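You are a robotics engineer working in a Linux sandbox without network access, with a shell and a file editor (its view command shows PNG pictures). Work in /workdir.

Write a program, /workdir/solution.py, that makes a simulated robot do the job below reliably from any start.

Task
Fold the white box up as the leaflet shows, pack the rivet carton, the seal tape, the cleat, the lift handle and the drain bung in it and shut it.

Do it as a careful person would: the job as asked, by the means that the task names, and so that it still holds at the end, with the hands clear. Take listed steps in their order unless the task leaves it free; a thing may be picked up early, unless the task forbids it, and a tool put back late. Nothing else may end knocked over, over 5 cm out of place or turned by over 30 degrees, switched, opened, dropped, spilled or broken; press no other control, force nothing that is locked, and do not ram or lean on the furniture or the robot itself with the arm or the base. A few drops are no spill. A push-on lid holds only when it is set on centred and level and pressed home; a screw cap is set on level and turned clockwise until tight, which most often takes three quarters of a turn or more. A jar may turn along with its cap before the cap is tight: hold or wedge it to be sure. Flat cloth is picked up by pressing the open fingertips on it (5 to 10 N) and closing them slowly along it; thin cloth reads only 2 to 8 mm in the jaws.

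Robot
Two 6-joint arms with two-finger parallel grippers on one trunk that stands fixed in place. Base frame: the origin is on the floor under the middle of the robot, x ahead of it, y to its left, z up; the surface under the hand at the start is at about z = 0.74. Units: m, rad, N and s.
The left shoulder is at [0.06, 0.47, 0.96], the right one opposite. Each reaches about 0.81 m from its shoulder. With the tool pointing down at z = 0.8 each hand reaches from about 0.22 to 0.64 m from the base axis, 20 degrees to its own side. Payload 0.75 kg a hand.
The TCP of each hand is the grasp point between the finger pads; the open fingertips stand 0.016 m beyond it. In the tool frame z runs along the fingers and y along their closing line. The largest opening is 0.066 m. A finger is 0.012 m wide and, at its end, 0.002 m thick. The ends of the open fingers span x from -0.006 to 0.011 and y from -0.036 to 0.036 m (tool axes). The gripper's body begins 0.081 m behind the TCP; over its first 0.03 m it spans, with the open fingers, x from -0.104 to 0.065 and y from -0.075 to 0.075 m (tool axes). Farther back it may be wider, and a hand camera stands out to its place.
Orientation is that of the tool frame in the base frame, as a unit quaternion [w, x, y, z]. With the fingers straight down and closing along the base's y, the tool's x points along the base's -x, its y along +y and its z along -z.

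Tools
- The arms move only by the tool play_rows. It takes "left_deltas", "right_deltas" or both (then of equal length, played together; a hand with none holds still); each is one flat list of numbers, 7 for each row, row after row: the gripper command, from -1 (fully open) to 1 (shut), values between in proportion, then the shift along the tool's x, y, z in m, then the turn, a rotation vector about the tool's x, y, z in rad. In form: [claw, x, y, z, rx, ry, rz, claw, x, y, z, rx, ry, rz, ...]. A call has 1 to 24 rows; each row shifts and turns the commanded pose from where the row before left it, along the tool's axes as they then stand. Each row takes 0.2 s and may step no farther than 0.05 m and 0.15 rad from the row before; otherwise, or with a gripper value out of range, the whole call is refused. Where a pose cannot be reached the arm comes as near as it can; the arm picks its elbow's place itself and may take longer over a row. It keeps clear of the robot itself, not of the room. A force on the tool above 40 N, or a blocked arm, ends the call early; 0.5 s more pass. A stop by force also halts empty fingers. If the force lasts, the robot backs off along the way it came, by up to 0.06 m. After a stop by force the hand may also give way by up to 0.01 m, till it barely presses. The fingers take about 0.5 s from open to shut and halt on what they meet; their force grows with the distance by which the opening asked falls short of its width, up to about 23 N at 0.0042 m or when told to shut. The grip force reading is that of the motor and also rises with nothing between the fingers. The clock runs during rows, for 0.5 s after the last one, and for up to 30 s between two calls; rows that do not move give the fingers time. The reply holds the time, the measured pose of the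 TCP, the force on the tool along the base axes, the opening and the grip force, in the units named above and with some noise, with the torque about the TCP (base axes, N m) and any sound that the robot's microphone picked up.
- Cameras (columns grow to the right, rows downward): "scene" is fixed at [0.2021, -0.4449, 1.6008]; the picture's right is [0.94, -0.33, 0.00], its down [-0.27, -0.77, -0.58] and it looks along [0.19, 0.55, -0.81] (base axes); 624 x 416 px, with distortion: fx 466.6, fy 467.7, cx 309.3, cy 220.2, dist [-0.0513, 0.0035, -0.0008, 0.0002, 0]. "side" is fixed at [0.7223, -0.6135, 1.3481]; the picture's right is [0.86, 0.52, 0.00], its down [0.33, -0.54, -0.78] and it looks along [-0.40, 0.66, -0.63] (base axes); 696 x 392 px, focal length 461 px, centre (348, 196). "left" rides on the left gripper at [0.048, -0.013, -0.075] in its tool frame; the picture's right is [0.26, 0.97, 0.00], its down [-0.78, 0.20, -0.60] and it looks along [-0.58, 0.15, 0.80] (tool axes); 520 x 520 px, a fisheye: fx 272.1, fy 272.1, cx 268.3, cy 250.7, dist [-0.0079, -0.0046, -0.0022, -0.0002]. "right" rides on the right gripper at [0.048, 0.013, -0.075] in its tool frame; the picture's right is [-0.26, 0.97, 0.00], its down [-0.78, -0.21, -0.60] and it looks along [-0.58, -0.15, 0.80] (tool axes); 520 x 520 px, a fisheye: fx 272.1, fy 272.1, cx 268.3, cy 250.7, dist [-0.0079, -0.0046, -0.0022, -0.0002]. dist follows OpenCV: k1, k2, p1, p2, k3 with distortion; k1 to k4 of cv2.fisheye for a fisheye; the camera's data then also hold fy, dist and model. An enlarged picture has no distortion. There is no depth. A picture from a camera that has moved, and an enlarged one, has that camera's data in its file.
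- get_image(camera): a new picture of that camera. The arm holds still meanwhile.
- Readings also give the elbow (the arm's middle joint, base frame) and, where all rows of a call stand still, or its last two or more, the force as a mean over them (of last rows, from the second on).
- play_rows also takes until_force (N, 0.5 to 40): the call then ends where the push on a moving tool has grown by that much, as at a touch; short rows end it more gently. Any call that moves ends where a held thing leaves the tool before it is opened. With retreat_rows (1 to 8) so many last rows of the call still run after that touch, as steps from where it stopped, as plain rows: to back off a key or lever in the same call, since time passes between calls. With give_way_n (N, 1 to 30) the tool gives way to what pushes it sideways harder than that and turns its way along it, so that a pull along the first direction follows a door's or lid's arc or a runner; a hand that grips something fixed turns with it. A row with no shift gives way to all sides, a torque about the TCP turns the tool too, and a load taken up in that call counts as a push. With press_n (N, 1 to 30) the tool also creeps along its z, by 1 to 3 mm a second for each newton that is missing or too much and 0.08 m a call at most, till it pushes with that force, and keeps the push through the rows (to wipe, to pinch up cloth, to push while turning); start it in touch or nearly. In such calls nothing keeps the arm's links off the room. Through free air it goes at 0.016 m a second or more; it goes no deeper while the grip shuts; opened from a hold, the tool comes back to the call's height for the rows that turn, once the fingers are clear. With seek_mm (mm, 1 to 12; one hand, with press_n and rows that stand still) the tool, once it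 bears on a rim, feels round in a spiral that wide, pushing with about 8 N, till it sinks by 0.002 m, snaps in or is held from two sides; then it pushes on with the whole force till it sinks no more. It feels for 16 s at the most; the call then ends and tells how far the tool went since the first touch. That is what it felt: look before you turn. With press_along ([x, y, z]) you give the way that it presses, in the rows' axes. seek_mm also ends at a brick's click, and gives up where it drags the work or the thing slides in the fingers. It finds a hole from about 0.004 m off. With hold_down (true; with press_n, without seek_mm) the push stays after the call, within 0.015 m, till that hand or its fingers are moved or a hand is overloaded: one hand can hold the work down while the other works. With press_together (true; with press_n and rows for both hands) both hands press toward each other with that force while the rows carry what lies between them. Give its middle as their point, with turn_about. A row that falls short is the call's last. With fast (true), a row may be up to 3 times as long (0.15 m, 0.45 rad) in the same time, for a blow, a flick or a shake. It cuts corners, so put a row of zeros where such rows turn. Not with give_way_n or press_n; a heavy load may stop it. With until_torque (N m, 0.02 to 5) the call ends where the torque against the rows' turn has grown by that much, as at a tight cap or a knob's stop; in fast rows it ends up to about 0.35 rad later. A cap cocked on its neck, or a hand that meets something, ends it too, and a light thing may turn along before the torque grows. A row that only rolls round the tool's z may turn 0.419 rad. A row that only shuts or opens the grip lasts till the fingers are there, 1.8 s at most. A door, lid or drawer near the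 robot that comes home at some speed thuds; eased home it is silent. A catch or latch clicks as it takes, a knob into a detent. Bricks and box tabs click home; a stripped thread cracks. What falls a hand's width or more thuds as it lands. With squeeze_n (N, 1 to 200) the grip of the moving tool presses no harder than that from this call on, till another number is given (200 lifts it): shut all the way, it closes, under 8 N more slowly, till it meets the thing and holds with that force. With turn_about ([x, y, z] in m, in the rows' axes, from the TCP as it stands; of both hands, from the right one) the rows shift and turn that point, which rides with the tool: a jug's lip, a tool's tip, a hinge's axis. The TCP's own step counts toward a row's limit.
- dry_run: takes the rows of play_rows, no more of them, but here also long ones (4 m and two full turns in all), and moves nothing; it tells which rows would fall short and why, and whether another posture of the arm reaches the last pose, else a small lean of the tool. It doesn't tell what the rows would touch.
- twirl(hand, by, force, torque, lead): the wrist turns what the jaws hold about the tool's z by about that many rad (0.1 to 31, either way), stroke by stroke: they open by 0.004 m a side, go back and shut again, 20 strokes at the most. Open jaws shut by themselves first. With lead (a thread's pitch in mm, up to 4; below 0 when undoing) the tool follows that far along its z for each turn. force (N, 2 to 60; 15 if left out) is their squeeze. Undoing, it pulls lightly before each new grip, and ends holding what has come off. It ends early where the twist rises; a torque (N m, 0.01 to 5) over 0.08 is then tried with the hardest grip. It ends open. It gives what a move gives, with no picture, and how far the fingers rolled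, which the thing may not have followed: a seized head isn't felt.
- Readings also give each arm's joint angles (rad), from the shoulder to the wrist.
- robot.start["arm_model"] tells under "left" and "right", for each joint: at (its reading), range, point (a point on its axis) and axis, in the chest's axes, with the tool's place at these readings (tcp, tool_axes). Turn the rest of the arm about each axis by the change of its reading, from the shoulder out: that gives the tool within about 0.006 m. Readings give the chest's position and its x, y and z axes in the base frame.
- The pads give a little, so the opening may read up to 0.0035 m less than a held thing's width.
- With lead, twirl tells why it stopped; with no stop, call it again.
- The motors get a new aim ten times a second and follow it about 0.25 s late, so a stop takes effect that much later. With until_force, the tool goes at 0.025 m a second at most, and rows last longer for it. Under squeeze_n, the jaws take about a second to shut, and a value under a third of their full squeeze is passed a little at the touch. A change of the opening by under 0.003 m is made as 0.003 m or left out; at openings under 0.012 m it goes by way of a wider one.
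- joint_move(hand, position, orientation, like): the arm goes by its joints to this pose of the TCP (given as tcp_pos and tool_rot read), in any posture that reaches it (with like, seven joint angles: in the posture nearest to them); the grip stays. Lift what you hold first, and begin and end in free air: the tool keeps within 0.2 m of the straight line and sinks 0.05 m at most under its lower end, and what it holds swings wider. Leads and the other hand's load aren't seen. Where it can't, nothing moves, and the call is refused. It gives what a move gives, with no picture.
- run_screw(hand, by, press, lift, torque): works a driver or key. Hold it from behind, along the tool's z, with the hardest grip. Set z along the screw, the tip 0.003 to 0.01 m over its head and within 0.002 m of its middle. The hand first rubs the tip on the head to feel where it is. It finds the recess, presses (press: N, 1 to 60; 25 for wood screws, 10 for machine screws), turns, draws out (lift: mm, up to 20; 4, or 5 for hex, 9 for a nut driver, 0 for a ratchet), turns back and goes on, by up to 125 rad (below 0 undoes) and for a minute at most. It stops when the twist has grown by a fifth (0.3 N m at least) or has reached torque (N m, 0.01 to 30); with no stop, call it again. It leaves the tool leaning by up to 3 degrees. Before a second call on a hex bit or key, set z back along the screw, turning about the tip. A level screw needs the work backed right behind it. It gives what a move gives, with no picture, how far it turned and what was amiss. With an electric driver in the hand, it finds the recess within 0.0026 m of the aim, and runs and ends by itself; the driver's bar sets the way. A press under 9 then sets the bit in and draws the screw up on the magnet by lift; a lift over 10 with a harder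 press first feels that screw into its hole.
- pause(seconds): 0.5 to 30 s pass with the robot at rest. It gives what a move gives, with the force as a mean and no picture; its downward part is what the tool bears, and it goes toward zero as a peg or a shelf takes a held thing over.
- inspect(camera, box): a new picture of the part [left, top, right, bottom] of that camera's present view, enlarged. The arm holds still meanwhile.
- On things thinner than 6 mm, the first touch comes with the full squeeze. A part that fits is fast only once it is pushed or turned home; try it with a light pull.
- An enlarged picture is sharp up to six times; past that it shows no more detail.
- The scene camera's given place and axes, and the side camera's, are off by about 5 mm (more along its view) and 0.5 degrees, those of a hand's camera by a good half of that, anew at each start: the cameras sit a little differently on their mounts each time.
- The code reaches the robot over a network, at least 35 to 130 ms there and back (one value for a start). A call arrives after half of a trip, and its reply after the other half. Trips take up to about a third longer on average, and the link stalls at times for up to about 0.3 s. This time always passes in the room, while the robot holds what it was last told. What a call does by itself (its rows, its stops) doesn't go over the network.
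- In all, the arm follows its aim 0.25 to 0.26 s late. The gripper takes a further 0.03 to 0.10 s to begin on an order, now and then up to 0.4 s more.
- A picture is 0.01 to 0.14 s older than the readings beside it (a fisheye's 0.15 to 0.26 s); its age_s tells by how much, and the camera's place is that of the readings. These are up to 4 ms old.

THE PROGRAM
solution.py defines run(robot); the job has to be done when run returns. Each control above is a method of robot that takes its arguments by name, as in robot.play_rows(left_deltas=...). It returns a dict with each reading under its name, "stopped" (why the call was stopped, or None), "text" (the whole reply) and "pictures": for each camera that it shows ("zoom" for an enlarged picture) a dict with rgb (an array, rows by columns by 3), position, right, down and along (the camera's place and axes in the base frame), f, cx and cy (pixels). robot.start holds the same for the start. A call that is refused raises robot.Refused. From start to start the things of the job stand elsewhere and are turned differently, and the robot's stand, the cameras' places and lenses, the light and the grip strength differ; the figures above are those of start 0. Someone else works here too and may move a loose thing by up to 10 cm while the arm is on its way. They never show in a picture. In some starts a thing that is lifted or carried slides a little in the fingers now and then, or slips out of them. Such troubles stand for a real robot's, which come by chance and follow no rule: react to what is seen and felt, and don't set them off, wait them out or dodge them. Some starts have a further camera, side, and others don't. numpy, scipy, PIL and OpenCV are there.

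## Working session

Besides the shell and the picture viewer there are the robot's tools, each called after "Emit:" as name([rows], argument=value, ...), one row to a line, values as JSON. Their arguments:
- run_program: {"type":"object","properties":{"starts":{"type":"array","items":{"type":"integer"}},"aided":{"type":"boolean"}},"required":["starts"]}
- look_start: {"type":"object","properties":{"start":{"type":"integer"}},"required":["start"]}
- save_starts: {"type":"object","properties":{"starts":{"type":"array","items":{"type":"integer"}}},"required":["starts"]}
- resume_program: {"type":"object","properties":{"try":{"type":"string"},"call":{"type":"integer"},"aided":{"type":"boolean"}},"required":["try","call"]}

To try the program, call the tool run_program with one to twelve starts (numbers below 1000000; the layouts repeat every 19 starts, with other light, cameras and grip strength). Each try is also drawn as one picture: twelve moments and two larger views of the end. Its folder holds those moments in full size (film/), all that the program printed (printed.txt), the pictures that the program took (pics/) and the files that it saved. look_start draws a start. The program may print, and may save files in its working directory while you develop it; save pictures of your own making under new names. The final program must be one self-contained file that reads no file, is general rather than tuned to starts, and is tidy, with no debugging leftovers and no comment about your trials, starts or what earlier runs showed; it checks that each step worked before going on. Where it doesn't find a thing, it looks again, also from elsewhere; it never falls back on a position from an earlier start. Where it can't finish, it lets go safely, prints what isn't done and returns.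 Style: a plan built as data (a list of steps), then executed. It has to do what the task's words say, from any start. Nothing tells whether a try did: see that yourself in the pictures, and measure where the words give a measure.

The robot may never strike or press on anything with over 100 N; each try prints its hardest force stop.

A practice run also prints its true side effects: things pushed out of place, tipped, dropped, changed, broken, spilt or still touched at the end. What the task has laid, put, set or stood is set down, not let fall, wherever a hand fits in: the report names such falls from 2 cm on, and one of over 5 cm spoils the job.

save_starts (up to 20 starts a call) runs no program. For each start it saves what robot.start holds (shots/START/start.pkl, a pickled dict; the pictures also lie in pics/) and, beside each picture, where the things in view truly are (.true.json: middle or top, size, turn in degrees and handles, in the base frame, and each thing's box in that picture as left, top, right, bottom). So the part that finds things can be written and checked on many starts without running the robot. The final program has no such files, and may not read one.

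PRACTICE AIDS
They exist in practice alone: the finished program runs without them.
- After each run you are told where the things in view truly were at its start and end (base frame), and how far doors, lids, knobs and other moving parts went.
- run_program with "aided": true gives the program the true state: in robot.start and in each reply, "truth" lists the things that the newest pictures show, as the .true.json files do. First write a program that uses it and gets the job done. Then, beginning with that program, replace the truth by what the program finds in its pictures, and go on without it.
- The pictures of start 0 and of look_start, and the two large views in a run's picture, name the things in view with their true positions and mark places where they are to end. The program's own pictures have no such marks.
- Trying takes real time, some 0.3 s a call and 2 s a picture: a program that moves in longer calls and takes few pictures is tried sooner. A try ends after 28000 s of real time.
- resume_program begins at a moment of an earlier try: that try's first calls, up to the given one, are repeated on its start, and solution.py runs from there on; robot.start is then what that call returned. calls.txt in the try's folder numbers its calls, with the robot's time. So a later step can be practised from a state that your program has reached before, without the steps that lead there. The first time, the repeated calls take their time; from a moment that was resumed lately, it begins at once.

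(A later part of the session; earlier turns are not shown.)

```bash
cd /workdir && grep -h "TROUBLE" runs/{09[4-9],1[0-3][0-9]}_*/out.txt | sed 's/TROUBLE [0-9]* //' | cut -c1-130 | sort | uniq -c | sort -rn | head -30; echo; grep -h -o "near~[0-9-]* off.*" runs/{09[4-9],1[0-3][0-9]}_*/out.txt | awk '{print $1}' | sort | uniq -c | sort -k2 -t'~' -n | tr '\n' ' '; echo; grep -h -o "far~[0-9-]* off.*" runs/{09[4-9],1[0-3][0-9]}_*/out.txt | awk '{print $1}' | sort | uniq -c | sort -k2 -t'~' -n | tr '\n' ' '; echo; grep -h "attempt" runs/1[0-3][0-9]_*/printed.txt | sort | uniq -c
```

```text
     10   fold the far side up - the side did not come off the table ['fold_side', 'start_side']
      9   pack the rivet carton - no hand can get at the rivet carton ['pack']
      6   crease the near wing - the wing does not stay square ['crease_wing']
      5   rivet carton the right wrist cannot turn that far
      4   pack the cleat - the box is not seen where it should be ['pack', 'shift', 'watch']
      3   lift handle the lift handle was lost
      3   crease the far wing - the wing does not stay square ['crease_wing']
      3   cleat the right wrist cannot turn that far
      2   roll the inner wall over - the double wall did not shut ['roll_front', 'pinch_front']
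      2   lift handle no hand can get at the lift handle
      2   fold the near wing - a hand could not reach ['fold_wing', 'take']
      2   fold the far wing - the box is not seen where it should be ['fold_wing', 'watch']
      2   fold the far side up - no room (right deck) ['fold_side', 'pinch_ear', 'make_room', 'slide']
      2   drain bung the fingers met something
      2   crease the near wing - the fingers met something ['crease_wing', 'hold_tray', 'take']
      2   bring the tray near the things - no room (left deck) ['ready_tray', 'make_room', 'drag', 'let_go']
      1   shut the lid - the wings did not go in ['shut_box', 'shut_lid']
      1   shut the lid - the lid does not stay shut ['shut_box']
      1   shut the lid - the flap does not clear the wall ['shut_box', 'shut_lid']
      1   shut the lid - the box is not seen where it should be ['shut_box', 'shut_lid', 'watch']
      1   shut the lid - the box is not seen where it should be ['shut_box', 'shut_lid', 'make_room', 'drag', 'watch']
      1   shut the lid - stopped in row 11 (left hand): the force on the tool passed its limit at 44 N (the readings are from ['shut_box',
      1   roll the inner wall over - stopped in row 4 (left hand): the force on the tool passed its limit at 44 N (the readings are from  
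      1   raise the front wall - stopped in row 3 (left hand): the force on the tool passed its limit at 45 N (the readings are from  ['ra
      1   pack the rivet carton - the rivet carton could not be held ['pack']
      1   pack the rivet carton - a hand could not reach ['pack', 'shift']
      1   lift the lid off the table - the box is not seen where it should be ['stand_lid', 'watch']
      1   lift handle the right wrist cannot turn that far
      1   fold the near wing - the fingers met something ['fold_wing', 'hold_tray', 'take']
      1   fold the near side up - stopped in row 7 (left hand): the force on the tool passed its limit at 40 N (the readings are from  ['f

      1 near~1       1 near~8       1 near~9       1 near~17       2 near~18      43 near~19      12 near~20       1 near~21       1 near~29       1 near~30       1 near~31 
      2 far~0       8 far~-0       5 far~1       1 far~2       3 far~4       3 far~5       1 far~6       3 far~7       2 far~9       1 far~11       3 far~14       3 far~15       1 far~16       6 far~17       8 far~18      20 far~19      13 far~20       1 far~21       2 far~25       5 far~26       2 far~27       6 far~28 
      1 Done: crease the far wing (attempt 2)
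      4 Done: crease the near wing (attempt 2)
      2 Done: crease the near wing (attempt 3)
      1 Done: fold the far front ear in (attempt 3)
      2 Done: fold the far side up (attempt 2)
      1 Done: fold the far side up (attempt 3)
      1 Done: fold the far wing (attempt 2)
      2 Done: fold the near side up (attempt 2)
      1 Done: pack the cleat (attempt 4)
      1 Done: pack the cleat (attempt 5)
      1 Done: pack the rivet carton (attempt 2)
      1 Done: pack the seal tape (attempt 2)
      2 Done: roll the inner wall over (attempt 2)
      3 Done: shut the lid (attempt 2)
```

```bash
cd /workdir && sed -n 1,125p dev/moves.py; sed -n 208,248p dev/moves.py
```

```text
# ---------------------------------------------------------------- the hands' moves, in the box's own axes
SIDES = {-1: "near", 1: "far"}
CARRY = 0.085


def lean(degrees, heading):
    """The fingers' direction: down, and leaning so far towards that heading (degrees)."""
    a, b = np.radians([degrees, heading])
    return np.array([np.sin(a) * np.cos(b), np.sin(a) * np.sin(b), -np.cos(a)])


def level(heading):
    return lean(90, heading)


def polar(radius, degrees):
    return radius * np.array([np.cos(np.radians(degrees)), np.sin(np.radians(degrees))])


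def at(box, place, z, camera, gap, push=(0, 0, 0), finger=None):
    """A goal in the box's axes (mm); with finger, the place is that of the fingertip lying towards that heading."""
    turn, r = rz(box.yaw), aim(z, x=level(camera) if np.isscalar(camera) else camera)
    p = np.array(place, float)
    if finger is not None:
        p -= np.sign(r[:, 1] @ level(finger)) * gap / 2 * r[:, 1]
    return Goal([*box.t[:2, 3], TABLE] + turn @ p / 1000, turn @ r, gap / 1000, turn @ push)


def resting(goal, force):
    """The goal raised so that the fingertips' lowest corner is at its height, pressing down."""
    drop = 0.0055 * abs(goal.r[2, 0]) + (goal.gap / 2 + 0.002) * abs(goal.r[2, 1])
    return goal.but(UP * drop, push=-UP * force)


def pin(box, u, v, tilt, heading, force=10, gap=50, camera=180):
    """Both fingertips press the board to the table."""
    return resting(at(box, (u, v, 3), lean(tilt, heading), heading + camera, gap), force)


def ear_pinch(box, s, u=105.2, v=-130.5, gap=36, force=5):
    """The jaws across the end of a flat front ear, the inner finger at u, in the slit beside it."""
    return at(box, (s * (u + gap / 2), v, 0 if force else 1), -UP, 90, gap, -force * UP)


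def ear_roll(box, s, angles, force=5):
    """The pinched ear turns its side up. The inner finger leans on the table, which adds to the squeeze."""
    return [swung(box, SIDES[s], ear_pinch(box, s), a).but(gap=0.028, push=rz(box.yaw) @ [-0.4 * s, 0, -1] * force)
            for a in angles]


def side_span(box, s, gap, angle=0, force=0):
    """The jaws span a side: the inner fingertip bears on its crease, the outer one lies lower, against its edge."""
    goal = swung(box, SIDES[s], at(box, (126 * s, -55, 3), -UP, 90, gap), angle - 3)
    return goal.but(push=rz(box.yaw) @ [-0.25 * s, 0, -1] * force)


def side_wedge(box, s, angle, clear=0, inward=0, upward=0):
    """The outer finger, slanted, reaches under a side that is barely off the table and carries its edge to angle."""
    u, up = polar(49.5, angle) - polar(49.5, max(box[SIDES[s]], 0))[1] * np.array([0.32, 1])
    return at(box, (s * (101.5 + u + clear), -62, up), lean(18, 90 + 90 * s), -90, 60, (-s * inward, 0, upward), 90 - 90 * s)


def side_push(box, s, angle, clear=0):
    """The outer finger of the open hand behind a side that stands at angle."""
    if angle < 85:
        out, up = polar(np.interp(angle, [20, 50, 85], [44, 42, 48]) + clear, angle) + [1.5, -12]
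    else:
        out, up = polar(38 + 2 * s, angle) + polar(1.5 + clear, angle - 90)
    return at(box, (s * (101.5 + out), -10, max(1.5 + up, 5)), -UP, -90, 60, finger=90 - 90 * s)


def swung(box, name, goal, degrees):
    """The goal carried round a panel's crease."""
    _, points, axes = box.frames()
    pivot, turn = points[INDEX[name]], rotm(axes[INDEX[name]] * np.radians(degrees))
    return goal.but(p=pivot + turn @ (goal.p - pivot), r=turn @ goal.r)


def wall_lift(box, angle, out=0, higher=0):
    """The lower finger of the open hand under the front wall, which stands at angle."""
    v, up = polar(np.interp(angle, [25, 60], [68, 40]), angle) + polar(1.5, angle - 90)
    return at(box, (0, -76.5 - v - out, 1.5 + up + higher), lean(45, 90), 180, 64, finger=-90)


def wall_roll(box, angle, slack):
    """The far finger leads the inner wall over the top, through angle in all; the near one stays outside the wall."""
    up, v = polar(6.9, min(angle, 90)) + polar(37, angle) + polar(1.5 + 2.5 * (angle < 60), angle - 90)
    tilt = np.interp(angle, [100, 160], [25, 17])
    gap = min(max(v + np.interp(angle, [90, 180], [slack, 8]), 30 * (angle < 90)) / np.cos(np.radians(tilt)), 65)
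    push = -UP * np.interp(angle, [40, 90, 150], [0, 5, 8])
    return at(box, (0, -76.5 + v, 50.6 + up), lean(tilt, 90), 180, gap, push, finger=90)


def grip(box, name, u, v, heading, camera, gap=0, above=0):
    """The jaws across a panel's faces; place (mm) and the fingers' heading are those on the flat blank."""
    t = box.frames()[0][INDEX[name]]
    r = aim(level(heading), x=level(heading + 90 * camera))
    return Goal(t[:3, :3] @ [u, v, above] / 1000 + t[:3, 3], t[:3, :3] @ r, gap / 1000)


def ear_name(s, end):
    return SIDES[s] + (" back ear" if end > 0 else " front ear")


def ear_turn(box, s, end, angles):
    name = ear_name(s, end)
    return [grip(box.copy({SIDES[s]: 88, name: a}), name, 127 * s, 114 * end, 90 + 90 * s, -end) for a in angles]


def front_pins(box):
    """Ways for the right hand to hold the blank down by its flat front."""
    return [pin(box, -10, -100, 38, 80, 16), pin(box, -50, -165, 38, 85, 14), pin(box, 70, -165, 32, 80, 14, 0, 90)]


def side_hands(box, s):
    """Where the hands go while a side is pushed over."""
    return {"left": [side_push(box, s, 19, 10), side_push(box, s, 150)], "right": front_pins(box)[0]}


def wall_pinch(box, tilt, aside, gap):
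    """The jaws slantwise over the double wall, so that shutting them lifts the inner wall's foot."""
    z = rx(np.radians(tilt)) @ lean(aside, 0)
    return at(box, (-3, -70 + 0.3 * min(tilt, 0), 7 + 0.1 * aside + 0.2 * abs(tilt)), z, 180, gap)


def backed(goal, distance, gap=None):
    """The goal drawn back along the fingers."""
    return goal.but(-distance * goal.r[:, 2], gap=goal.gap if gap is None else gap, push=(0, 0, 0))


def grasp(thing, t, turn, tilt, skew=0, short=0):
    """The open jaws round a thing that lies at t; they are turned on it, lean along their faces and stop short of its middle."""
    r = rz(np.radians(turn + skew)) @ ry(np.radians(tilt)) @ DOWN
    lowest = min(0.003, thing.grip[1] / 3)
    goal = Goal(UP * lowest, r, min(thing.width(turn) + 0.018 + 0.0007 * abs(skew), OPEN))
    depth = min((thing.grip[1] - resting(goal, 0).p[2]) / -r[2, 2], 0.012)
    spot = [thing.grip[0], 0, thing.grip[1]] + depth * r[:, 2] + short * np.sign(tilt) * level(turn)
    return goal.but(p=t[:3, :3] @ spot + t[:3, 3], r=t[:3, :3] @ r)


def before_grasp(thing, t, turn, tilt, *rest):
    """A place above that grasp from which the hand's camera sees all of the thing, and steeply."""
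    goal = backed(grasp(thing, t, turn, max(tilt, -40), *rest), 0.05, OPEN)
    return goal.but(UP * np.interp(tilt, [-40, -20], [0.075, 0.04]))


def slots(box, thing, turn):
    """The two ways round in which a thing lies at its place in the box."""
    yaw = -np.radians(turn) * thing.round
    return [box.t @ pose([*thing.slot, BOARD], rz(yaw + s * np.pi / 2)) for s in (-1, 1)]


def in_tray(box, t, margin=0.0):
    return (np.abs((inv(box.t) @ t)[:2, 3]) - margin < [0.1, 0.073]).all()


def lid_raise(box):
    """From behind the open lid till the back wall stands and the lid begins to fold."""
    if box["lid"] < 20:
        return ([lid_lift(box, box["back"], 15)] + [lid_lift(box, a) for a in np.linspace(box["back"], 90, 6)]
                + [lid_push(box, *a) for a in ((6, 100), (10, 60), (20, 58))])
    upright = lid_push(box, box["lid"], 60)
    return [upright.but(p=swung(box, "back", upright, a).p) for a in np.linspace(box["back"] - 115, 0, 7)]
```

```bash
cd /workdir && export OMP_NUM_THREADS=1 OPENBLAS_NUM_THREADS=1; python3 - <<'E'
s=open('/tmp/mc.py').read()
s=s.replace('''def print(*a,**k):
''','''def print(*a,**k):
    if os.environ.get('V'): builtins.print(JOB.step,*a,*([JOB.box.t[:2,3]*1000,round(np.degrees(JOB.box.yaw)),[(t.t[:2,3]*1000,round(np.degrees(np.arctan2(t.t[1,0],t.t[0,0])))) for t in JOB.things.values()][:1]] if 'plan' in a[0] else []))
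''')
open('/tmp/mc.py','w').write(s)
E
V=1 python3 /tmp/mc.py 2 098_start254 | grep "^1[6-9]\|^2[0-9]" | cut -c1-200 | head -50
```

```text
16     place -32 > 2 [345.  81.  -6.] ['8 right joints@0', '17 right joints@0', '9 right deck@0', '3 right joints@0', '6 right joints@0']
17    plan right (180, 16, 0) True [348.7  78.6] -3 [(array([ 529., -118.]), 5)]
18    plan right (0, 0, 0) True [348.2  72.5] -1 [(array([ 545., -242.]), 37)]
19    plan right (180, -56, 50) False [349.3  76.4] 0 [(array([606., -28.]), 145)]
19   ?? call 228 (-2, 'right joints', 0) pack>advance>shift>shift
19   ?? call 229 (-2, 'right joints', 0) pack>advance>shift>shift
19    plan right (180, -32, 0) True [349.3  76.4] 0 [(array([575., -75.]), -120)]
20    plan right (180, 32, 0, 0.003) False [352.6  70.3] 3 [(array([438., -80.]), 149)]
20   ?? call 243 (-1, 'right joints', 20) pack>advance>go_alone>go
20   ?? call 245 (-2, 'right joints', 0) pack>advance>shift>shift
20   ?? call 246 (-2, 'right joints', 0) pack>advance>shift>shift
20   ?? call 247 (-2, 'right joints', 0) pack>advance>shift>shift
20    plan right (180, 48, 0, 0.003) False [352.6  70.3] 3 [(array([ 413.5, -134.8]), 149)]
20    plan right (180, 48, 0, 0.003) False [352.6  70.3] 3 [(array([ 370. , -176.1]), 149)]
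20    plan right (180, 48, 0, 0.003) False [352.6  70.3] 3 [(array([ 326.4, -217.3]), 149)]
20   ?? call 272 (-13, 'right things', 1) pack>advance>shift>shift
20   ?? call 273 (-14, 'right things', 0) pack>advance>shift>shift
20   ?? call 274 (-14, 'right things', 0) pack>advance>shift>shift
20    plan right (180, 32, 0, 0.003) False [352.6  70.3] 3 [(array([ 282.9, -258.6]), 149)]
20    plan right (180, 32, 0, 0.003) False [352.6  70.3] 3 [(array([ 239.4, -299.9]), 149)]
20   ?? call 288 (-9, 'right deck', 1) pack>advance>shift>shift
20   ?? call 289 (-9, 'right deck', 0) pack>advance>shift>shift
20   ?? call 290 (-11, 'right deck', 0) pack>advance>shift>shift
20   TROUBLE 290 pack the lift handle - no room (right deck) ['pack', 'advance', 'shift', 'shift']
20   ?? call 291 (-12, 'right deck', 0) stand_back>let_go
20    plan right (0, -48, 25) False [343.7  59.7] 1 [(array([ 195.8, -341.2]), 149)]
20   ?? call 297 (-13, 'right deck', 0) pack>advance>shift>shift
20   TROUBLE 297 pack the lift handle - no room (right deck) ['pack', 'advance', 'shift', 'shift']
20    plan right (0, -48, 25) False [344.3  59.5] 1 [(array([ 195.8, -341.2]), 149)]
20   ?? call 304 (-13, 'right deck', 0) pack>advance>shift>shift
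20   TROUBLE 304 pack the lift handle - no room (right deck) ['pack', 'advance', 'shift', 'shift']
20    plan right (0, -48, 25) False [332.3  56.3] 1 [(array([ 195.8, -341.2]), 149)]
20   ?? call 311 (-13, 'right deck', 0) pack>advance>shift>shift
20   TROUBLE 311 pack the lift handle - no room (right deck) ['pack', 'advance', 'shift', 'shift']
20    plan right (0, -48, 25) False [340.9  55.4] 7 [(array([ 195.8, -341.2]), 149)]
20   ?? call 318 (-13, 'right deck', 0) pack>advance>shift>shift
20   TROUBLE 318 pack the lift handle - no room (right deck) ['pack', 'advance', 'shift', 'shift']
```

```bash
cd /workdir && export OMP_NUM_THREADS=1 OPENBLAS_NUM_THREADS=1; python3 - <<'E'
s=open('/tmp/mc.py').read()
s=s.replace('''TRIES=5
''','''TRIES=5
_fetch=Packer.fetch
def fetch(self):
    puts={(h,g[:2]):round(1000*max(self.room(h,g,t) for t in slots(self.box,self.thing,g[0]))) for h,g in self.ways if g[2]==0 and self.thing.width(g[0])==self.thing.grip[2]}
    tk=self.takes(self.ways,self.thing.t)[0]
    OUT.append(f"fetch {self.thing.name} {(self.thing.t[:2,3]*1000).round()} take {tk[0]*1000:.0f} {tk[1][0]} put {[max(v for (h,g),v in puts.items() if h==H) for H in HANDS]}")
    return _fetch(self)
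Packer.fetch=fetch
''')
s=s.replace("RNG.uniform(8,26) if 'wedge'","(RNG.uniform(17,21) if RNG.random()>float(os.environ.get('W',0.15)) else RNG.uniform(4,13)) if 'wedge'")
s=s.replace("self.box[n]=RNG.uniform(32,46)","self.box[n]=RNG.normal(BACK,1.5)")
s=s.replace("j.taken_at={};","BACK=RNG.uniform(33,44); j.taken_at={};")
s=s.replace("self.box=jog(self.box,min(shift,0.04)/6,min(shift,0.04)*50)","k=0.012 if 'pack' in where() else min(shift,0.04); self.box=jog(self.box,k/6,k*50)")
open('/tmp/mc.py','w').write(s)
E
git -C /workdir status >/dev/null 2>&1; sed 's/k=0.012 if .pack. in where() else min/k=min/' /tmp/mc.py > /tmp/mc_old.py; for s in 2 3 4 5; do python3 /tmp/mc_old.py $s 098_start254 | cut -c1-600; done; grep -h -o "back~[0-9]* " runs/{09[4-9],1[0-3][0-9]}_*/out.txt | sort | uniq -c | sort -k2 -t'~' -n | tr '\n' ' ' | tr -s ' '
```

```text
2 098_start254 L7  [-11 the other arm fold_ear>hold>press>go] cpu 10
3 098_start254 L7  cpu 12
4 098_start254 L7  cpu 11
5 098_start254 L7  [-20 right joints pack>advance>shift>shift] [-7 right joints pack>advance>shift>shift] [-20 right joints shut_box>shut_lid>go] cpu 11
 22 back~0 9 back~1 2 back~2 1 back~18 1 back~19 3 back~20 1 back~26 1 back~31 3 back~32 7 back~33 21 back~34 40 back~35 90 back~36 89 back~37 93 back~38 52 back~39 71 back~40 110 back~41 34 back~42 8 back~43 3 back~44 1 back~45 2 back~46 1 back~47 1 back~48 1 back~49 1 back~58 1 back~79 1 back~80 7 back~84 24 back~88 19 back~92 
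```

```bash
cd /workdir && export OMP_NUM_THREADS=1 OPENBLAS_NUM_THREADS=1; sed -n 1,60p dev/things.py; python3 - <<'E'
import json,glob,numpy as np
P={}
for s in range(19):
    T={}
    for f in glob.glob(f'/workdir/shots/{s}/pics/*.true.json'):
        d=json.load(open(f)); d=d if isinstance(d,list) else d.get('things',d)
        for t in d:
            if 'centre' in t and not t['name'].startswith('white box '): T[t['name']]=t
    print(s,*[f"{n.split()[-1][:6]}({t['centre'][0]*1000:.0f},{t['centre'][1]*1000:.0f}{',%d'%t['yaw'] if n in('white box','leaflet') else ''})" for n,t in T.items() if n in('white box','leaflet','rivet carton','seal tape','cleat','lift handle','drain bung')])
E
```

```text
# ---------------------------------------------------------------- the things to pack and how they are seen
SEEN = 0.3


def ramp(x, zero, one):
    return np.clip((x - zero) / (one - zero), 0, 1).astype(np.float32)


def colours(view):
    """How much (0 to 1) each pixel is of each colour, judged against the table's wood."""
    r, g, b = np.log(cv2.GaussianBlur(view.rgb.astype(np.float32), (0, 0), 0.9) + 4).transpose(2, 0, 1)
    brown = (r - g > -0.08) & (r - g < 0.6) & (g - b > 0.12) & (g - b < 0.9) & (g > 3.8)
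    if brown.sum() < 500:
        brown = g > 0
    brown &= r - b > np.percentile((r - b)[brown], 85) - 0.25
    red, blue, light = (c - np.median(c[brown]) for c in (r - g, b - g, g))
    cool, weight = blue - red, (brown & (np.abs(blue - red) < 0.2)).astype(np.float32)
    cool -= cv2.GaussianBlur(cool * weight, (0, 0), 16) / (cv2.GaussianBlur(weight, (0, 0), 16) + 0.05)
    return {"wood": ramp(np.abs(cool), 0.2, 0.1) * ramp(np.abs(red), 0.2, 0.12) * ramp(light, -1.1, -0.9),
            "blue": cv2.morphologyEx(ramp(cool, 0.75, 1.0) * ramp(light, -1.4, -1.0), cv2.MORPH_CLOSE, np.ones((13, 13))),
            "brass": cv2.morphologyEx(ramp(blue, -0.15, -0.45) * ramp(red, 0.45, 0.3), cv2.MORPH_CLOSE, np.ones((7, 7))),
            "red": ramp(red, 0.25, 0.5), "cool": ramp(cool, 0.2, 0.45), "core": ramp(cool, 0.3, 0.15) * ramp(red, 0.45, 0.3),
            "steel": ramp(cool, 0.04, 0.2) * ramp(cool, 0.9, 0.7) * ramp(light, -0.8, -0.45),
            "grey": ramp(cool, 0.06, 0.22) * ramp(cool, 1.1, 0.9) * ramp(light, 0.1, -0.1),
            "dark": ramp(light - 0.8 * np.minimum(cool, 0.5), -0.45, -0.75) * ramp(cool, 1.1, 0.9) * ramp(cool, 0, 0.15)}


def clear_of_hand(view):
    """The pixels of a hand camera's picture that neither the open fingers nor the lens's rim cover."""
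    mask, mount = np.zeros(view.rgb.shape[:2], np.uint8), view.mount
    cv2.circle(mask, view.c.astype(int), int(0.95 * view.f[0]), 1, -1)
    mask[int(view.c[1] + 0.7 * view.f[1]):] = 0
    for s in (-1, 1):
        corners = view.lens(((FINGER + [0, OPEN / 2, 0]) * [1, s, 1] - mount[:3, 3]) @ mount[:3, :3])
        cv2.fillConvexPoly(mask, cv2.convexHull(corners.astype(np.int32)), 0)
    return cv2.erode(mask, np.ones((9, 9))).astype(np.float32)


class Overhead:
    """Pictures from the hands, merged as if taken from straight above."""

    def __init__(self, views):
        self.views = [(v, colours(v), clear_of_hand(v)) for v in views]

    def share(self, colour, grid, unseen=0.0):
        """How much of that colour lies at each point; near and steep views count most."""
        seen, total = 0.02 * unseen, 0.02
        for view, shades, clear in self.views:
            ray, px = view.t[:3, 3] - grid, view.project(grid)
            weight = (sample(clear, px) * ray[..., 2] ** 4 / (ray ** 2).sum(-1) ** 3).astype(np.float32)
            seen, total = seen + weight * sample(shades[colour], px), total + weight
        return seen / total


class Thing:
    """A thing to pack. In mm: its size; its parts (colour, height, then x, length and width, or for a round thing
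    radius, thickness and side); its grip (x, height, width); its place in the box. Then how hard (N) it may be held."""

0 box(323,141,-16) carton(587,-137) tape(674,-138) cleat(443,-148) handle(492,-263) bung(324,-156)
1 box(310,175,-1) carton(394,-80) tape(524,-230) cleat(368,-257) handle(513,-61) bung(295,-109)
2 box(385,121,-11) carton(479,-115) tape(472,-257) cleat(576,-63) handle(625,-219) bung(357,-170)
3 box(336,142,24) carton(400,-235) tape(334,-148) cleat(498,-54) handle(548,-193) bung(450,-172)
4 box(484,214,4) carton(320,-48) tape(550,-33) cleat(442,-42) handle(537,-129) bung(435,-125)
5 box(388,142,-21) carton(361,-146) tape(649,-194) cleat(510,-297) handle(499,-57) bung(538,-183)
6 box(401,99,8) carton(508,-193) tape(632,-188) cleat(434,-168) handle(326,-335) bung(341,-163)
7 box(354,163,20) carton(525,-121) tape(540,-244) cleat(602,-30) handle(435,-82) bung(323,-115)
8 box(414,66,-7) carton(511,-313) tape(511,-202) cleat(635,-118) handle(582,-198) bung(419,-190)
9 box(275,279,-27) carton(364,-120) tape(525,-33) cleat(623,74) handle(476,68) bung(353,27)
10 box(361,203,33) carton(633,-126) tape(407,-85) cleat(513,-8) handle(262,-100) bung(391,-158)
11 box(436,242,36) carton(559,44) tape(622,-70) cleat(489,-26) handle(269,52) bung(295,-41)
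12 box(414,213,1) carton(304,-219) tape(539,-81) cleat(554,-271) handle(353,-49) bung(443,-110)
13 box(350,149,-11) carton(335,-312) tape(479,-230) cleat(541,-30) handle(427,-100) bung(326,-186)
14 box(423,274,-19) carton(640,89) tape(500,9) cleat(401,-61) handle(431,-177) bung(538,-121)
15 box(329,251,28) carton(441,-58) tape(401,-154) cleat(583,-77) handle(279,-141) bung(281,-37)
16 box(380,100,-15) carton(636,-178) tape(312,-163) cleat(502,-126) handle(607,-90) bung(421,-116)
17 box(331,182,34) carton(511,-40) tape(504,-235) cleat(569,-125) handle(417,-62) bung(411,-205)
18 box(362,187,16) carton(283,-160) tape(555,-169) cleat(403,-36) handle(431,-117) bung(292,-63)
```

```bash
cd /workdir && export OMP_NUM_THREADS=1 OPENBLAS_NUM_THREADS=1; python3 - <<'E'
s=open('/tmp/mc.py').read()
s=s.replace('''    try: experiment(j)''','''    if os.environ.get('NEW'):
        g=j.rig.ground; g.mark([]); b0=j.box
        for _ in range(50):
            b=jog(b0,0.025,12); B=box_balls(b,0.015)
            if g.room(B)>0.01 and abs(b.yaw)<0.66: j.box=b; break
        B=box_balls(j.box,0.015); done=[]
        for t in j.things.values():
            for _ in range(500):
                p=np.array([RNG.uniform(0.27,0.66),j.box.t[1,3]-RNG.uniform(0.17,0.47),TABLE]); T=pose(p,rz(RNG.uniform(0,6.28)))
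                C=np.array([(a*t.size[0]/2,b*t.size[1]/2,0) for a in(-1,0,1) for b in(-1,0,1)])@T[:3,:3].T+p; C=np.c_[C,np.zeros(9)]
                if g.room(C)>0.012 and apart(C,B)>0.025 and np.hypot(*p[:2])<0.69: t.t=T; break
            done.append(t); g.mark(done)
    try: experiment(j)''')
open('/tmp/mc.py','w').write(s)
E
R="$(cat /tmp/runs.txt) 137_start391"; export NEW=1; ( (for s in 11 13; do python3 /tmp/mc.py $s $R; done) > /tmp/mc1.txt 2>&1 &  (for s in 12 14; do python3 /tmp/mc.py $s $R; done) > /tmp/mc2.txt 2>&1; wait)
```

```text
Still running in the background as job /tmp/bash_jobs.1000/4e85f3bdfba2 (pid 13406).
```

```bash
sleep 240; cat /tmp/mc1.txt /tmp/mc2.txt | grep -c cpu; cat /tmp/mc1.txt /tmp/mc2.txt | grep -c FAILED; cat > /tmp/mcs.py <<'E'
import sys,re,collections
for f in sys.argv[1:]:
    for l in open(f):
        if 'FAILED' in l or 'CRASH' in l:
            T=re.findall(r"TROUBLE \d+ (.*?\])",l); F=re.findall(r"fetch .*?put \[.*?\]",l)
            print(*l.split()[:3],'|',*[f'{k} x{n}' for k,n in collections.Counter(T).most_common(2)],'|',*F[:1],*F[-1:][:len(F)-1],len(F), l[l.find('CRASH'):][:300] if 'CRASH' in l else '')
E
python3 /tmp/mcs.py /tmp/mc1.txt /tmp/mc2.txt
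```

```text
196
8
11 094_start243 L15 | fold the near side up - the left wrist cannot turn that far ['fold_side', 'wedge_side', 'press', 'go'] x5 | 0 
11 098_start256 L9 | pack the seal tape - the right wrist cannot turn that far ['stand_back', 'park', 'go'] x4 pack the seal tape - the right wrist cannot turn that far ['pack', 'advance', 'shift', 'shift'] x1 | fetch seal tape [658.  -3.] take -1010 right put [27, 9] 1 
11 099_start281 L15 | fold the near side up - the left wrist cannot turn that far ['fold_side', 'wedge_side', 'press', 'go'] x3 fold the near side up - no room (left deck) ['fold_side', 'wedge_side', 'press', 'go'] x2 | 0 
13 099_start277 L11 | pack the cleat - no hand can get at the cleat ['pack', 'advance'] x5 | fetch cleat [660.  53.] take -1019 right put [7, 5] fetch cleat [660.  53.] take -1019 right put [7, 6] 2 
12 099_start275 L9 | fold the far side up - no room (right deck) ['fold_side', 'pinch_ear', 'make_room', 'slide', 'slide', 'press', 'go'] x5 | 0 
12 100_start275 L9 | fold the far side up - no room (right deck) ['fold_side', 'pinch_ear', 'make_room', 'slide', 'slide', 'press', 'go'] x5 | 0 
12 108_start319 L15 | fold the near side up - the left wrist cannot turn that far ['fold_side', 'wedge_side', 'press', 'go'] x3 fold the near side up - the left wrist cannot turn that far ['fold_side', 'wedge_side', 'press'] x2 | 0 
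14 098_start256 L9 | fold the near side up - no room (left deck) ['fold_side', 'pinch_ear'] x2 fold the near side up - the left wrist cannot turn that far ['fold_side', 'wedge_side', 'press'] x2 | 0 
```

```bash
cd /workdir && export OMP_NUM_THREADS=1 OPENBLAS_NUM_THREADS=1 NEW=1; grep -n "def ik" -B22 -A28 dev/base.py; V=1 python3 /tmp/mc.py 11 098_start256 | grep "^18" | cut -c1-200 | head -12;  V=1 python3 /tmp/mc.py 12 099_start275 | cut -c1-200 | head -8
```

```text
82-    r1 = rz(s * q[0])
83-    r2 = r1 @ ry(q[1])
84-    r3 = r2 @ ry(q[2])
85-    r4 = r3 @ rz(s * q[3])
86-    r5 = r4 @ ry(q[4])
87-    p0 = shoulder(hand)
88-    elbow = p0 + r2 @ UPPER
89-    wrist = elbow + FORE * r3[:, 2]
90-    points = np.array([p0, p0, elbow, wrist, wrist, wrist])
91-    axes = np.array([[0, 0, s], r1[:, 1], r1[:, 1], s * r3[:, 2], r4[:, 1], s * r5[:, 2]])
92-    return pose(wrist + HAND * r5[:, 2], r5 @ rz(s * q[5])), points, axes
93-
94-
95-def fk(hand, q):
96-    return chain(hand, q)[0]
97-
98-
99-def jacobian(hand, q):
100-    t, points, axes = chain(hand, q)
101-    return np.vstack([np.cross(axes, t[:3, 3] - points).T, axes.T])
102-
103-
104:def ik(hand, t):
105-    """Joint angles (elbow up, wrist bent forward) for a tool pose; stretched out when it is too far."""
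106-    s = -SIDE[hand]
107-    w = t[:3, 3] - HAND * t[:3, 2] - shoulder(hand)
108-    head, d, a = np.arctan2(w[1], w[0]), np.linalg.norm(w), np.linalg.norm(UPPER)
109-    d = min(d, a + FORE - 1e-4)
110-    skew = np.arctan2(UPPER[0], UPPER[2])
111-    q2 = np.arctan2(np.hypot(w[0], w[1]), w[2]) - np.arccos((a * a + d * d - FORE ** 2) / (2 * a * d)) - skew
112-    q3 = np.pi - np.arccos((a * a + FORE ** 2 - d * d) / (2 * a * FORE)) + skew
113-    m = (rz(head) @ ry(q2 + q3)).T @ t[:3, :3]
114-    return np.array([s * head, q2, q3, s * np.arctan2(m[1, 2], m[0, 2]), np.arccos(np.clip(m[2, 2], -1, 1)),
115-                     s * np.arctan2(m[2, 1], -m[2, 0])])
116-
117-
118-class Camera:
119-    """A picture with its lens and its place."""
120-
121-    def __init__(self, pic):
122-        self.rgb = np.asarray(pic["rgb"])
123-        self.f = np.array([pic["f"], pic.get("fy", pic["f"])], float)
124-        self.c = np.array([pic["cx"], pic["cy"]], float)
125-        self.model, self.dist = pic.get("model"), pic.get("dist")
126-        u, _, vt = np.linalg.svd(np.column_stack([pic["right"], pic["down"], pic["along"]]))
127-        self.t = pose(pic["position"], u @ vt)
128-
129-    def lens(self, p):
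130-        """Pixels of points given in the camera's axes."""
131-        if self.model == "fisheye":
132-            r = np.maximum(np.hypot(p[..., 0], p[..., 1]), 1e-9)
18    plan right (30, -56, 0, 0.012) False [362.   98.7] -10 [(array([657.8,  -2.9]), 9)]
18   ?? call 220 (-4, 'right joints', 0) pack>advance>shift>shift
18   ?? call 221 (-6, 'right joints', 0) pack>advance>shift>shift
18   ?? call 222 (-6, 'right joints', 0) pack>advance>shift>shift
18   ?? call 223 (-6, 'right joints', 0) pack>advance>shift>shift
18   ?? call 224 (-15, 'right things', 33) pack>advance>shift>shift
18   ?? call 225 (-11, 'right things', 0) pack>advance>shift>shift
18   ?? call 226 (-14, 'right joints', 4) pack>advance>shift>shift
18   TROUBLE 226 pack the seal tape - the right wrist cannot turn that far ['pack', 'advance', 'shift', 'shift']
18   ?? call 227 (-11, 'right things', 0) stand_back>let_go
18   TROUBLE 228 pack the seal tape - the right wrist cannot turn that far ['stand_back', 'park', 'go']
18   ?? call 229 (-11, 'right joints', 4) stand_back>let_go
1     place -42 > 3 [285. 253.  15.] ['5 left things@0', '5 right joints@0']
1   ?? call 2 (-14, 'right deck', 20) fold_side>pinch_ear>make_room>slide>slide>press>go
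1   TROUBLE 2 fold the far side up - no room (right deck) ['fold_side', 'pinch_ear', 'make_room', 'slide', 'slide', 'press', 'go']
1     place -42 > 3 [285. 253.  15.] ['5 left things@0', '5 right joints@0']
1   ?? call 8 (-19, 'right deck', 7) fold_side>pinch_ear>make_room>slide>slide>press>go
1   TROUBLE 8 fold the far side up - no room (right deck) ['fold_side', 'pinch_ear', 'make_room', 'slide', 'slide', 'press', 'go']
1     place -42 > 3 [285. 253.  15.] ['5 left things@0', '5 right joints@0']
1   ?? call 16 (-17, 'right deck', 7) fold_side>pinch_ear>make_room>slide>slide>press>go
```

```bash
cd /workdir && grep -n "near~[0-9] \|far~[4-9] \|far~1[0-3] " runs/{09[4-9],1[0-3][0-9]}_*/out.txt | cut -c1-150; cat dev/x6.py dev/x7.py
```

```text
runs/098_start258/out.txt:31:    seen 137 884/926 far~5 off[-2 -2]-0 far=6
runs/098_start259/out.txt:25:    seen 129 1560/1845 near~0 nfe~-0 nbe~-0 off[-2 -2]0 nbe=0
runs/100_start301/out.txt:18:    seen 89 963/1059 far~7 off[-2 -1]-0 far=7
runs/102_start312/out.txt:32:    seen 137 935/1004 near~9 off[3 0]0 near=9
runs/112_start312/out.txt:30:    seen 126 691/747 far~6 off[ 4 -1]0 far=6
runs/114_start322/out.txt:16:    seen 76 829/885 far~4 off[-1  3]1 far=5
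runs/122_start312/out.txt:21:    seen 91 840/902 far~9 off[ 4 -1]-0 far=9
runs/122_start319/out.txt:20:    seen 90 875/929 far~7 off[1 2]0 far=8
runs/127_start209/out.txt:22:    seen 91 1106/1249 far~7 off[ 0 -1]-0 far=7
runs/127_start209/out.txt:44:    seen 151 940/1074 near~8 off[ 0 -1]0 near=8
runs/127_start258/out.txt:26:    seen 89 1132/1200 far~5 off[-2 -1]0 far=6
runs/127_start258/out.txt:50:    seen 174 1568/1840 near~5 nfe~1 nbe~-0 off[-3 -1]-0 nbe=0 nfe=1
runs/127_start312/out.txt:49:    seen 184 1521/1655 near~2 nfe~1 nbe~1 off[3 0]-0 nfe=0
runs/127_start333/out.txt:23:    seen 89 929/1050 far~5 off[-1  2]-0 far=5
runs/127_start333/out.txt:42:    seen 149 1064/1148 near~1 off[-2  0]0 near=0
runs/128_start214/out.txt:13:    seen 70 1182/1291 far~9 off[ 2 -2]-0 far=9
runs/128_start322/out.txt:10:    seen 61 1051/1102 far~4 off[-1  3]0 far=5
runs/128_start333/out.txt:16:    seen 86 984/1117 far~4 off[-1  1]0 far=5
runs/128_start44/out.txt:13:    seen 70 1043/1101 far~11 off[ 3 -1]-0 far=12
def trial(self, s, pitch=0, tilt=-1.5, shut=12, down=17, inward=7, squeeze=200, skew=0, back=0, v=-129.5, top=12):
    rig, name = self.rig, SIDES[s]
    self.make_room(lambda box: [{"left": [ear_pinch(box, s, 105, -166, 50, 0)] + ear_roll(box, s, (25, 48))}, side_hands(box, s)], rising=name)
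    self.park("right")
    self.go("left", ear_pinch(self.box, s, 105, -166, 50, 0), 0.014)
    self.watch("left")
    box = self.box
    def P(u=105.2, v=-130.5, gap=36, force=5):
        out, b = polar(gap / 2, skew)
        return at(box, (s * (u + out), v - b, 0 if force else 1), lean(pitch, 90), 90 - s * skew, gap, -force * UP)
    def R(a, d, i, b=0): return swung(box, name, P(), a).but(gap=0.028, push=rz(box.yaw) @ [-i * s, -b, -d])
    rig.move(speed=0.03, left=P(105, -164, 50, 0))
    rig.creep("left", [P(102.3, w, 50, 0) for w in (-158, -153, -149, -145, -141, -136, -130)])
    rig.move(speed=0.03, left=swung(box, name, P(102.3, v, 50, shut), tilt))
    rig.move(rest=1, squeeze=squeeze, left=swung(box, name, P(104, force=shut), tilt).but(gap=0.028)); g = rig.gap('left')
    rig.move(speed=0.06, squeeze=squeeze, left=[R(5, (shut + down) / 2, inward / 2, back / 2), R(top, down, inward, back)])
    out = []
    for k in (200, 18, 16, 14, 12, 10, 8, 6, 4):
        if k < 200: rig.move(squeeze=k, left=rig.goal['left'])
        rig.look('left'); a = true_angle('right side' if s > 0 else 'left side')
        if a < 4: break
        out = out[:1] + [(k, rig.reply['left_gripper_force'], a)]
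    z = rig.tip('left')[:3, 2] @ rz(box.yaw)
    res = f"g{g * 1000:.1f}>{rig.gap('left') * 1000:.1f} hand {np.degrees(np.arctan2(s * z[0], -z[2])):.1f} side {out} {truth_line()[:16]} F{np.array(rig.reply['left_ft_force']) @ rz(box.yaw)}"
    rig.move(left=[R(0, 5, 0), R(0, 0, 0).but(gap=0.044)])
    self.lift('left'); self.watch('left', shift=0.045)
    return res
def experiment(self):
    self.lift('left')
    for s, kw in VARIANTS:
        try: print('TRIAL', s, kw, trial(self, s, **kw))
        except Trouble as e:
            print('TRIAL', s, kw, e); self.stand_back(); self.find_box([])
VARIANTS = [(1, k) for k in (dict(tilt=0, shut=5), {}, dict(pitch=-4), dict(pitch=-8), dict(pitch=-14), dict(skew=4), dict(inward=0), dict(inward=14, down=26, top=13), dict(inward=4, down=26), dict(v=-126), dict(v=-126, pitch=-4, skew=3), dict(tilt=-3))] + [(-1, dict(tilt=0, shut=5)), (-1, dict(pitch=-4))]
def trial(self, s, v=-55, shut=16, down=26, inward=8, tilt=-3, squeeze=10, camera=90, angles=(10, 20, 32, 46), g=43):
    rig, name = self.rig, SIDES[s]
    def P(gap=50, d=0, i=0, a=0, z=3):
        return swung(self.box, name, at(self.box, (s * 126, v, z), -UP, camera, gap), a + tilt).but(push=rz(self.box.yaw) @ [-i * s, 0, -d])
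    print(why(left=[P(), P(a=25), P(a=48)]))
    self.park("right")
    self.go("left", P(60, z=10), 0.01)
    self.watch("left")
    rig.move(left=P(60, z=10)); rig.settle('left', 0.001, tries=3)
    def S(tag): show(f'{tag} {rig.reply["left_gripper_force"]}', 'left')
    rig.move(speed=0.03, left=P(60, 3)); S('down')
    rig.move(left=P(50, 3)); S('near')
    rig.move(left=P(50, shut, inward / 2)); S('press')
    rig.move(rest=3, squeeze=squeeze, left=P(g, shut, inward / 2)); S('shut'); peek(r=0, cams=['left'])
    for a in angles:
        rig.move(speed=0.06, squeeze=squeeze if a < 19 else 12, left=P(g, down, inward, a)); S(a); peek(r=0, cams=['left'])
        if true_angle('right side' if s > 0 else 'left side') < 2: break
    rig.move(left=[P(g, 5, 0, 25), P(58, 0, 0, 22)])
    self.lift('left'); self.watch('left', shift=0.045, loose={name: (0, 40)})
def experiment(self):
    self.lift('left')
    for s, kw in VARIANTS:
        if self.box[SIDES[s]] > 1: continue
        print('TRIAL', s, kw)
        try: trial(self, s, **kw)
        except Trouble as e:
            print('TRIAL', s, kw, e); self.stand_back(); self.find_box([])
VARIANTS = [(1, k) for k in (dict(squeeze=7, g=36, shut=22, down=34, angles=(10, 18, 19, 21, 23, 25, 27, 30, 36, 46)),)]
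```

```bash
cd /workdir && cat > dev/midsnap.py <<'E'
# python3 dev/midsnap.py RUN CALL : a snapshot for a call inside a step
exec(open('/workdir/dev/off.py').read())
import sys,glob,zlib
d=sorted(glob.glob(f'/workdir/runs/{sys.argv[1]}*'))[0]; n=int(sys.argv[2])
m=max(k for k in (int(f.split('_')[-1][:-4]) for f in glob.glob(d+'/snap_*')) if k<n)
J=pickle.loads(zlib.decompress(open(f'{d}/snap_{m}.pkl','rb').read()))[1]; L=[e for e in pickle.load(open(d+'/log.pkl','rb')) if e['n']<=n]
e=[e for e in L if e['kind']=='move'][-1]; R=J['rig']
R.update(aims=e['aims'],slide=e['slide'],trim=e['trim'],reply=e['r'])
J['box']['t'],J['box']['angles']=[e for e in L if e['kind']=='pic'][-1]['box']
open(f'{d}/snap_{n}.pkl','wb').write(zlib.compress(pickle.dumps((n,J))))
E
cat > dev/x8.py <<'E'
def experiment(self):
    rig = self.rig
    for h in HANDS: rig.goal[h] = rig.here(h).but(gap=rig.gap(h))
    s = -1 if self.box['far'] > 80 else 1; name = SIDES[s]
    self.watch("left", shift=0.045, loose={name: (0, 40)})
    for self.attempt in (1, 3):
        if self.box[name] < 14:
            self.pinch_ear(s)
            self.box[name] = 20
            self.go("left", side_push(self.box, s, 20, 20), 0.05)
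            self.watch("left", shift=0.045, loose={name: (0, 40)})
E
for a in "127_start209 151" "122_start319 90" "128_start333 86" "127_start258 89" "122_start312 91"; do python3 dev/midsnap.py $a; done; python3 dev/mk.py x8 127_start209 151; sed -n 34,60p runs/127_start258/out.txt | cut -c1-160
```

```text
   fingers 0.6 -0.6
    seen 128 1226/1292 off[-2 -1]0
140 over | l [47.1 -6.8 18.9] e[15.3  3.2 12.4] F[ 3.8  1.2 12.6] g60.0
    pic 141 off[-5  0]0 far=143 fbe=-14 ffe=-14
    seen 146 1006/1137 far~84 ffe~-1 fbe~-2 off[-4 -1]-0 far=84 fbe=-1 ffe=-1
== snap 146 fold the far side up t=269.9
    seen 152 868/956 off[-3 -1]-0
156 span 0 0.0 | l [-126.6  -54.6    1.6] e[-0.6  0.4 -0.2] F[0.5 1.4 5.9] g59.7
157 span 0 5.5 | l [-125.8  -55.2    1.5] e[ 0.2 -0.2 -0.2] F[0.1 0.9 9.2] g52.1
158 span 0 5.4 | l [-125.5  -55.1    1.3] e[ 0.5 -0.1 -0.4] F[-4.3  2.4 24.1] g52.1
159 span 0 6.2 | l [-125.6  -55.1    1.3] e[ 0.5 -0.1 -0.4] F[-2.2  1.3 23.1] g52.1
160 span 12 6.3 | l [-123.4  -55.3    6.5] e[ 2.  -0.3 -0.3] F[-12.4   6.6  30.5] g51.3
161 span 13 12.1 | l [-123.2  -55.4    6.9] e[ 2.2 -0.4 -0.3] F[-14.5   8.9  33.8] g51.3
  !! call 162 ['stopped in row 4 (left hand): the force on the tool passed its limit at 41 N (the readings are from after the stop); the commanded pose is now t
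  TROUBLE 162 fold the near side up - stopped in row 4 (left hand): the force on the tool passed its limit at 41 N (the readings are from  ['fold_side', 'span_s
    pic 163 off[ 3 -5]-0 near=5
    seen 174 1568/1840 near~5 nfe~1 nbe~-0 off[-3 -1]-0 nbe=0 nfe=1
    place -8 > 0 [436. 222.  -9.] ['0 left joints@0']
    seen 183 1036/1178 off[-2 -1]0
    place 0 > 2 [437. 222.  -8.] ['0 left joints@0']
189 wedge | l [-91.8 -69.8  52.1] e[10.3 -7.8  8.1] F[-2.1  0.  -5.7] g60.8 | r [  -9.6 -102.8    6.6] e[ 0.4 -2.8  0.2] F[-0.7 -3.  19.5] g49.8
    pic 190 off[ 0 -1]0 near=64
  ?? call 191 (-4, 'left deck', 1) fold_side>wedge_side
  ?? call 192 (-2, 'left deck', 0) fold_side>wedge_side>lift
    seen 195 1042/1312 near~30 off[-3 -1]0 near=31
201 over | l [-39.6 -11.5  18.8] e[-2.9 -1.5  7.7] F[-10.7   4.9  18.3] g61.9
    pic 202 off[-3 -1]0 nbe=-40 near=152 nfe=-40
```

Emit:
resume_program(try="127_start209", call=151, aided=true)

```text
start 209: the program ran to its end; ended at 301 s after 35 calls; force stops 0; side effects: none; picture: runs/138_start209/film.png
truly, at the start (base frame, m): white box middle [0.323, 0.141, 0.741], turned -16.0 degrees; rivet carton middle [0.587, -0.137, 0.75], turned -1.0 degrees; white box inside top [0.323, 0.143, 0.743], turned -16.0 degrees; seal tape middle [0.674, -0.138, 0.749], turned 147.0 degrees; cleat middle [0.443, -0.148, 0.749], turned -155.0 degrees; lift handle middle [0.492, -0.263, 0.75], turned 152.0 degrees; drain bung middle [0.324, -0.156, 0.75], turned 24.0 degrees; white box front wall middle [0.294, 0.044, 0.741], turned to -0.0 degrees (shut 90.0, open 0.0); white box wall top middle [0.287, 0.017, 0.741], turned to -0.0 degrees (shut 90.0, open 0.0); white box right side middle [0.444, 0.106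, 0.741], turned to 0.0 degrees (shut 90.0, open 0.0); white box right front ear middle [0.415, 0.008, 0.741], turned to -0.0 degrees (shut 90.0, open 0.0); white box inner wall middle [0.279, -0.009, 0.741], turned to -0.0 degrees (shut 90.0, open 0.0); white box back wall middle [0.351, 0.238, 0.741], turned to -0.0 degrees (shut 90.0, open 0.0); lamp rocker middle [0.37, -0.33, 0.759], turned -87.0 degrees; white box left side middle [0.202, 0.177, 0.741], turned to 0.0 degrees (shut 90.0, open 0.0); white box right back ear middle [0.472, 0.203, 0.741], turned to 0.0 degrees (shut 90.0, open 0.0)
truly, at the end (base frame, m): white box middle [0.428, 0.213, 0.742], turned -7.0 degrees; rivet carton middle [0.587, -0.137, 0.75], turned -1.0 degrees; white box inside top [0.428, 0.215, 0.743], turned -7.0 degrees; seal tape middle [0.674, -0.138, 0.749], turned 147.0 degrees; cleat middle [0.443, -0.148, 0.749], turned -155.0 degrees; lift handle middle [0.492, -0.263, 0.75], turned 152.0 degrees; drain bung middle [0.324, -0.156, 0.75], turned 24.0 degrees; white box left side middle [0.305, 0.227, 0.751], turned to 23.9 degrees (shut 90.0, open 0.0); white box left front ear middle [0.293, 0.126, 0.751], turned to -0.6 degrees (shut 90.0, open 0.0); white box left back ear middle [0.317, 0.327, 0.752], turned to 0.2 degrees (shut 90.0, open 0.0); white box front wall middle [0.416, 0.112, 0.742], turned to 0.3 degrees (shut 90.0, open 0.0); white box back wall middle [0.44, 0.314, 0.742], turned to -0.0 degrees (shut 90.0, open 0.0); white box wall top middle [0.413, 0.085, 0.742], turned to 0.2 degrees (shut 90.0, open 0.0); white box inner wall middle [0.41, 0.057, 0.742], turned to 0.0 degrees (shut 90.0, open 0.0); white box left lid wing middle [0.337, 0.425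, 0.742], turned to 0.1 degrees (shut 90.0, open 0.0); white box right side middle [0.531, 0.201, 0.766], turned to 84.2 degrees (shut 90.0, open 0.0)
truly, parts that move: white box front wall turns from 90 (shut) to 0 (open) degrees: -0 at the start, -0 to 0.4 on the way, 0.3 at the end; white box wall top turns from 90 (shut) to 0 (open) degrees: -0 at the start, -0.1 to 0.2 on the way, 0.2 at the end; white box right side turns from 90 (shut) to 0 (open) degrees: 0 at the start, 0 to 144.1 on the way, 84.2 at the end; white box right front ear turns from 90 (shut) to 0 (open) degrees: -0 at the start, -17.4 to -0 on the way, -4 at the end; white box inner wall turns from 90 (shut) to 0 (open) degrees: -0 at the start, -0 to 0.1 on the way, 0 at the end; white box back wall turns from 90 (shut) to 0 (open) degrees: -0 at the start, -0.8 to 0.2 on the way, -0 at the end; white box left side turns from 90 (shut) to 0 (open) degrees: 0 at the start, 0 to 52.5 on the way, 23.9 at the end; white box right back ear turns from 90 (shut) to 0 (open) degrees: 0 at the start, -17.7 to 0 on the way, -4.4 at the end
```

```bash
cd /workdir && cut -c1-150 runs/138_start209/out.txt; python3 dev/mk.py x8 128_start333 86
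```

```text
    seen 154 953/1081 near~8 off[ 0 -1]0 far=84 near=8
    place -5 > 4 [420. 220.  -4.] ['5 left joints@2', '4 right joints@0']
    seen 163 1088/1219 off[-1 -2]-0 fbe=-4 ffe=-4
    seen 168 957/1075 off[-1 -1]-0
179 roll | l [-114.7 -134.2   14.8] e[ 2.4 -3.7 -1.9] F[-12.4   7.4  27.1] g36.4
    pic 180 off[ 8 -5]-0 near=52
    seen 186 957/1110 near~24 off[ 0 -1]-0 near=24
== snap 186 end t=301.2
```

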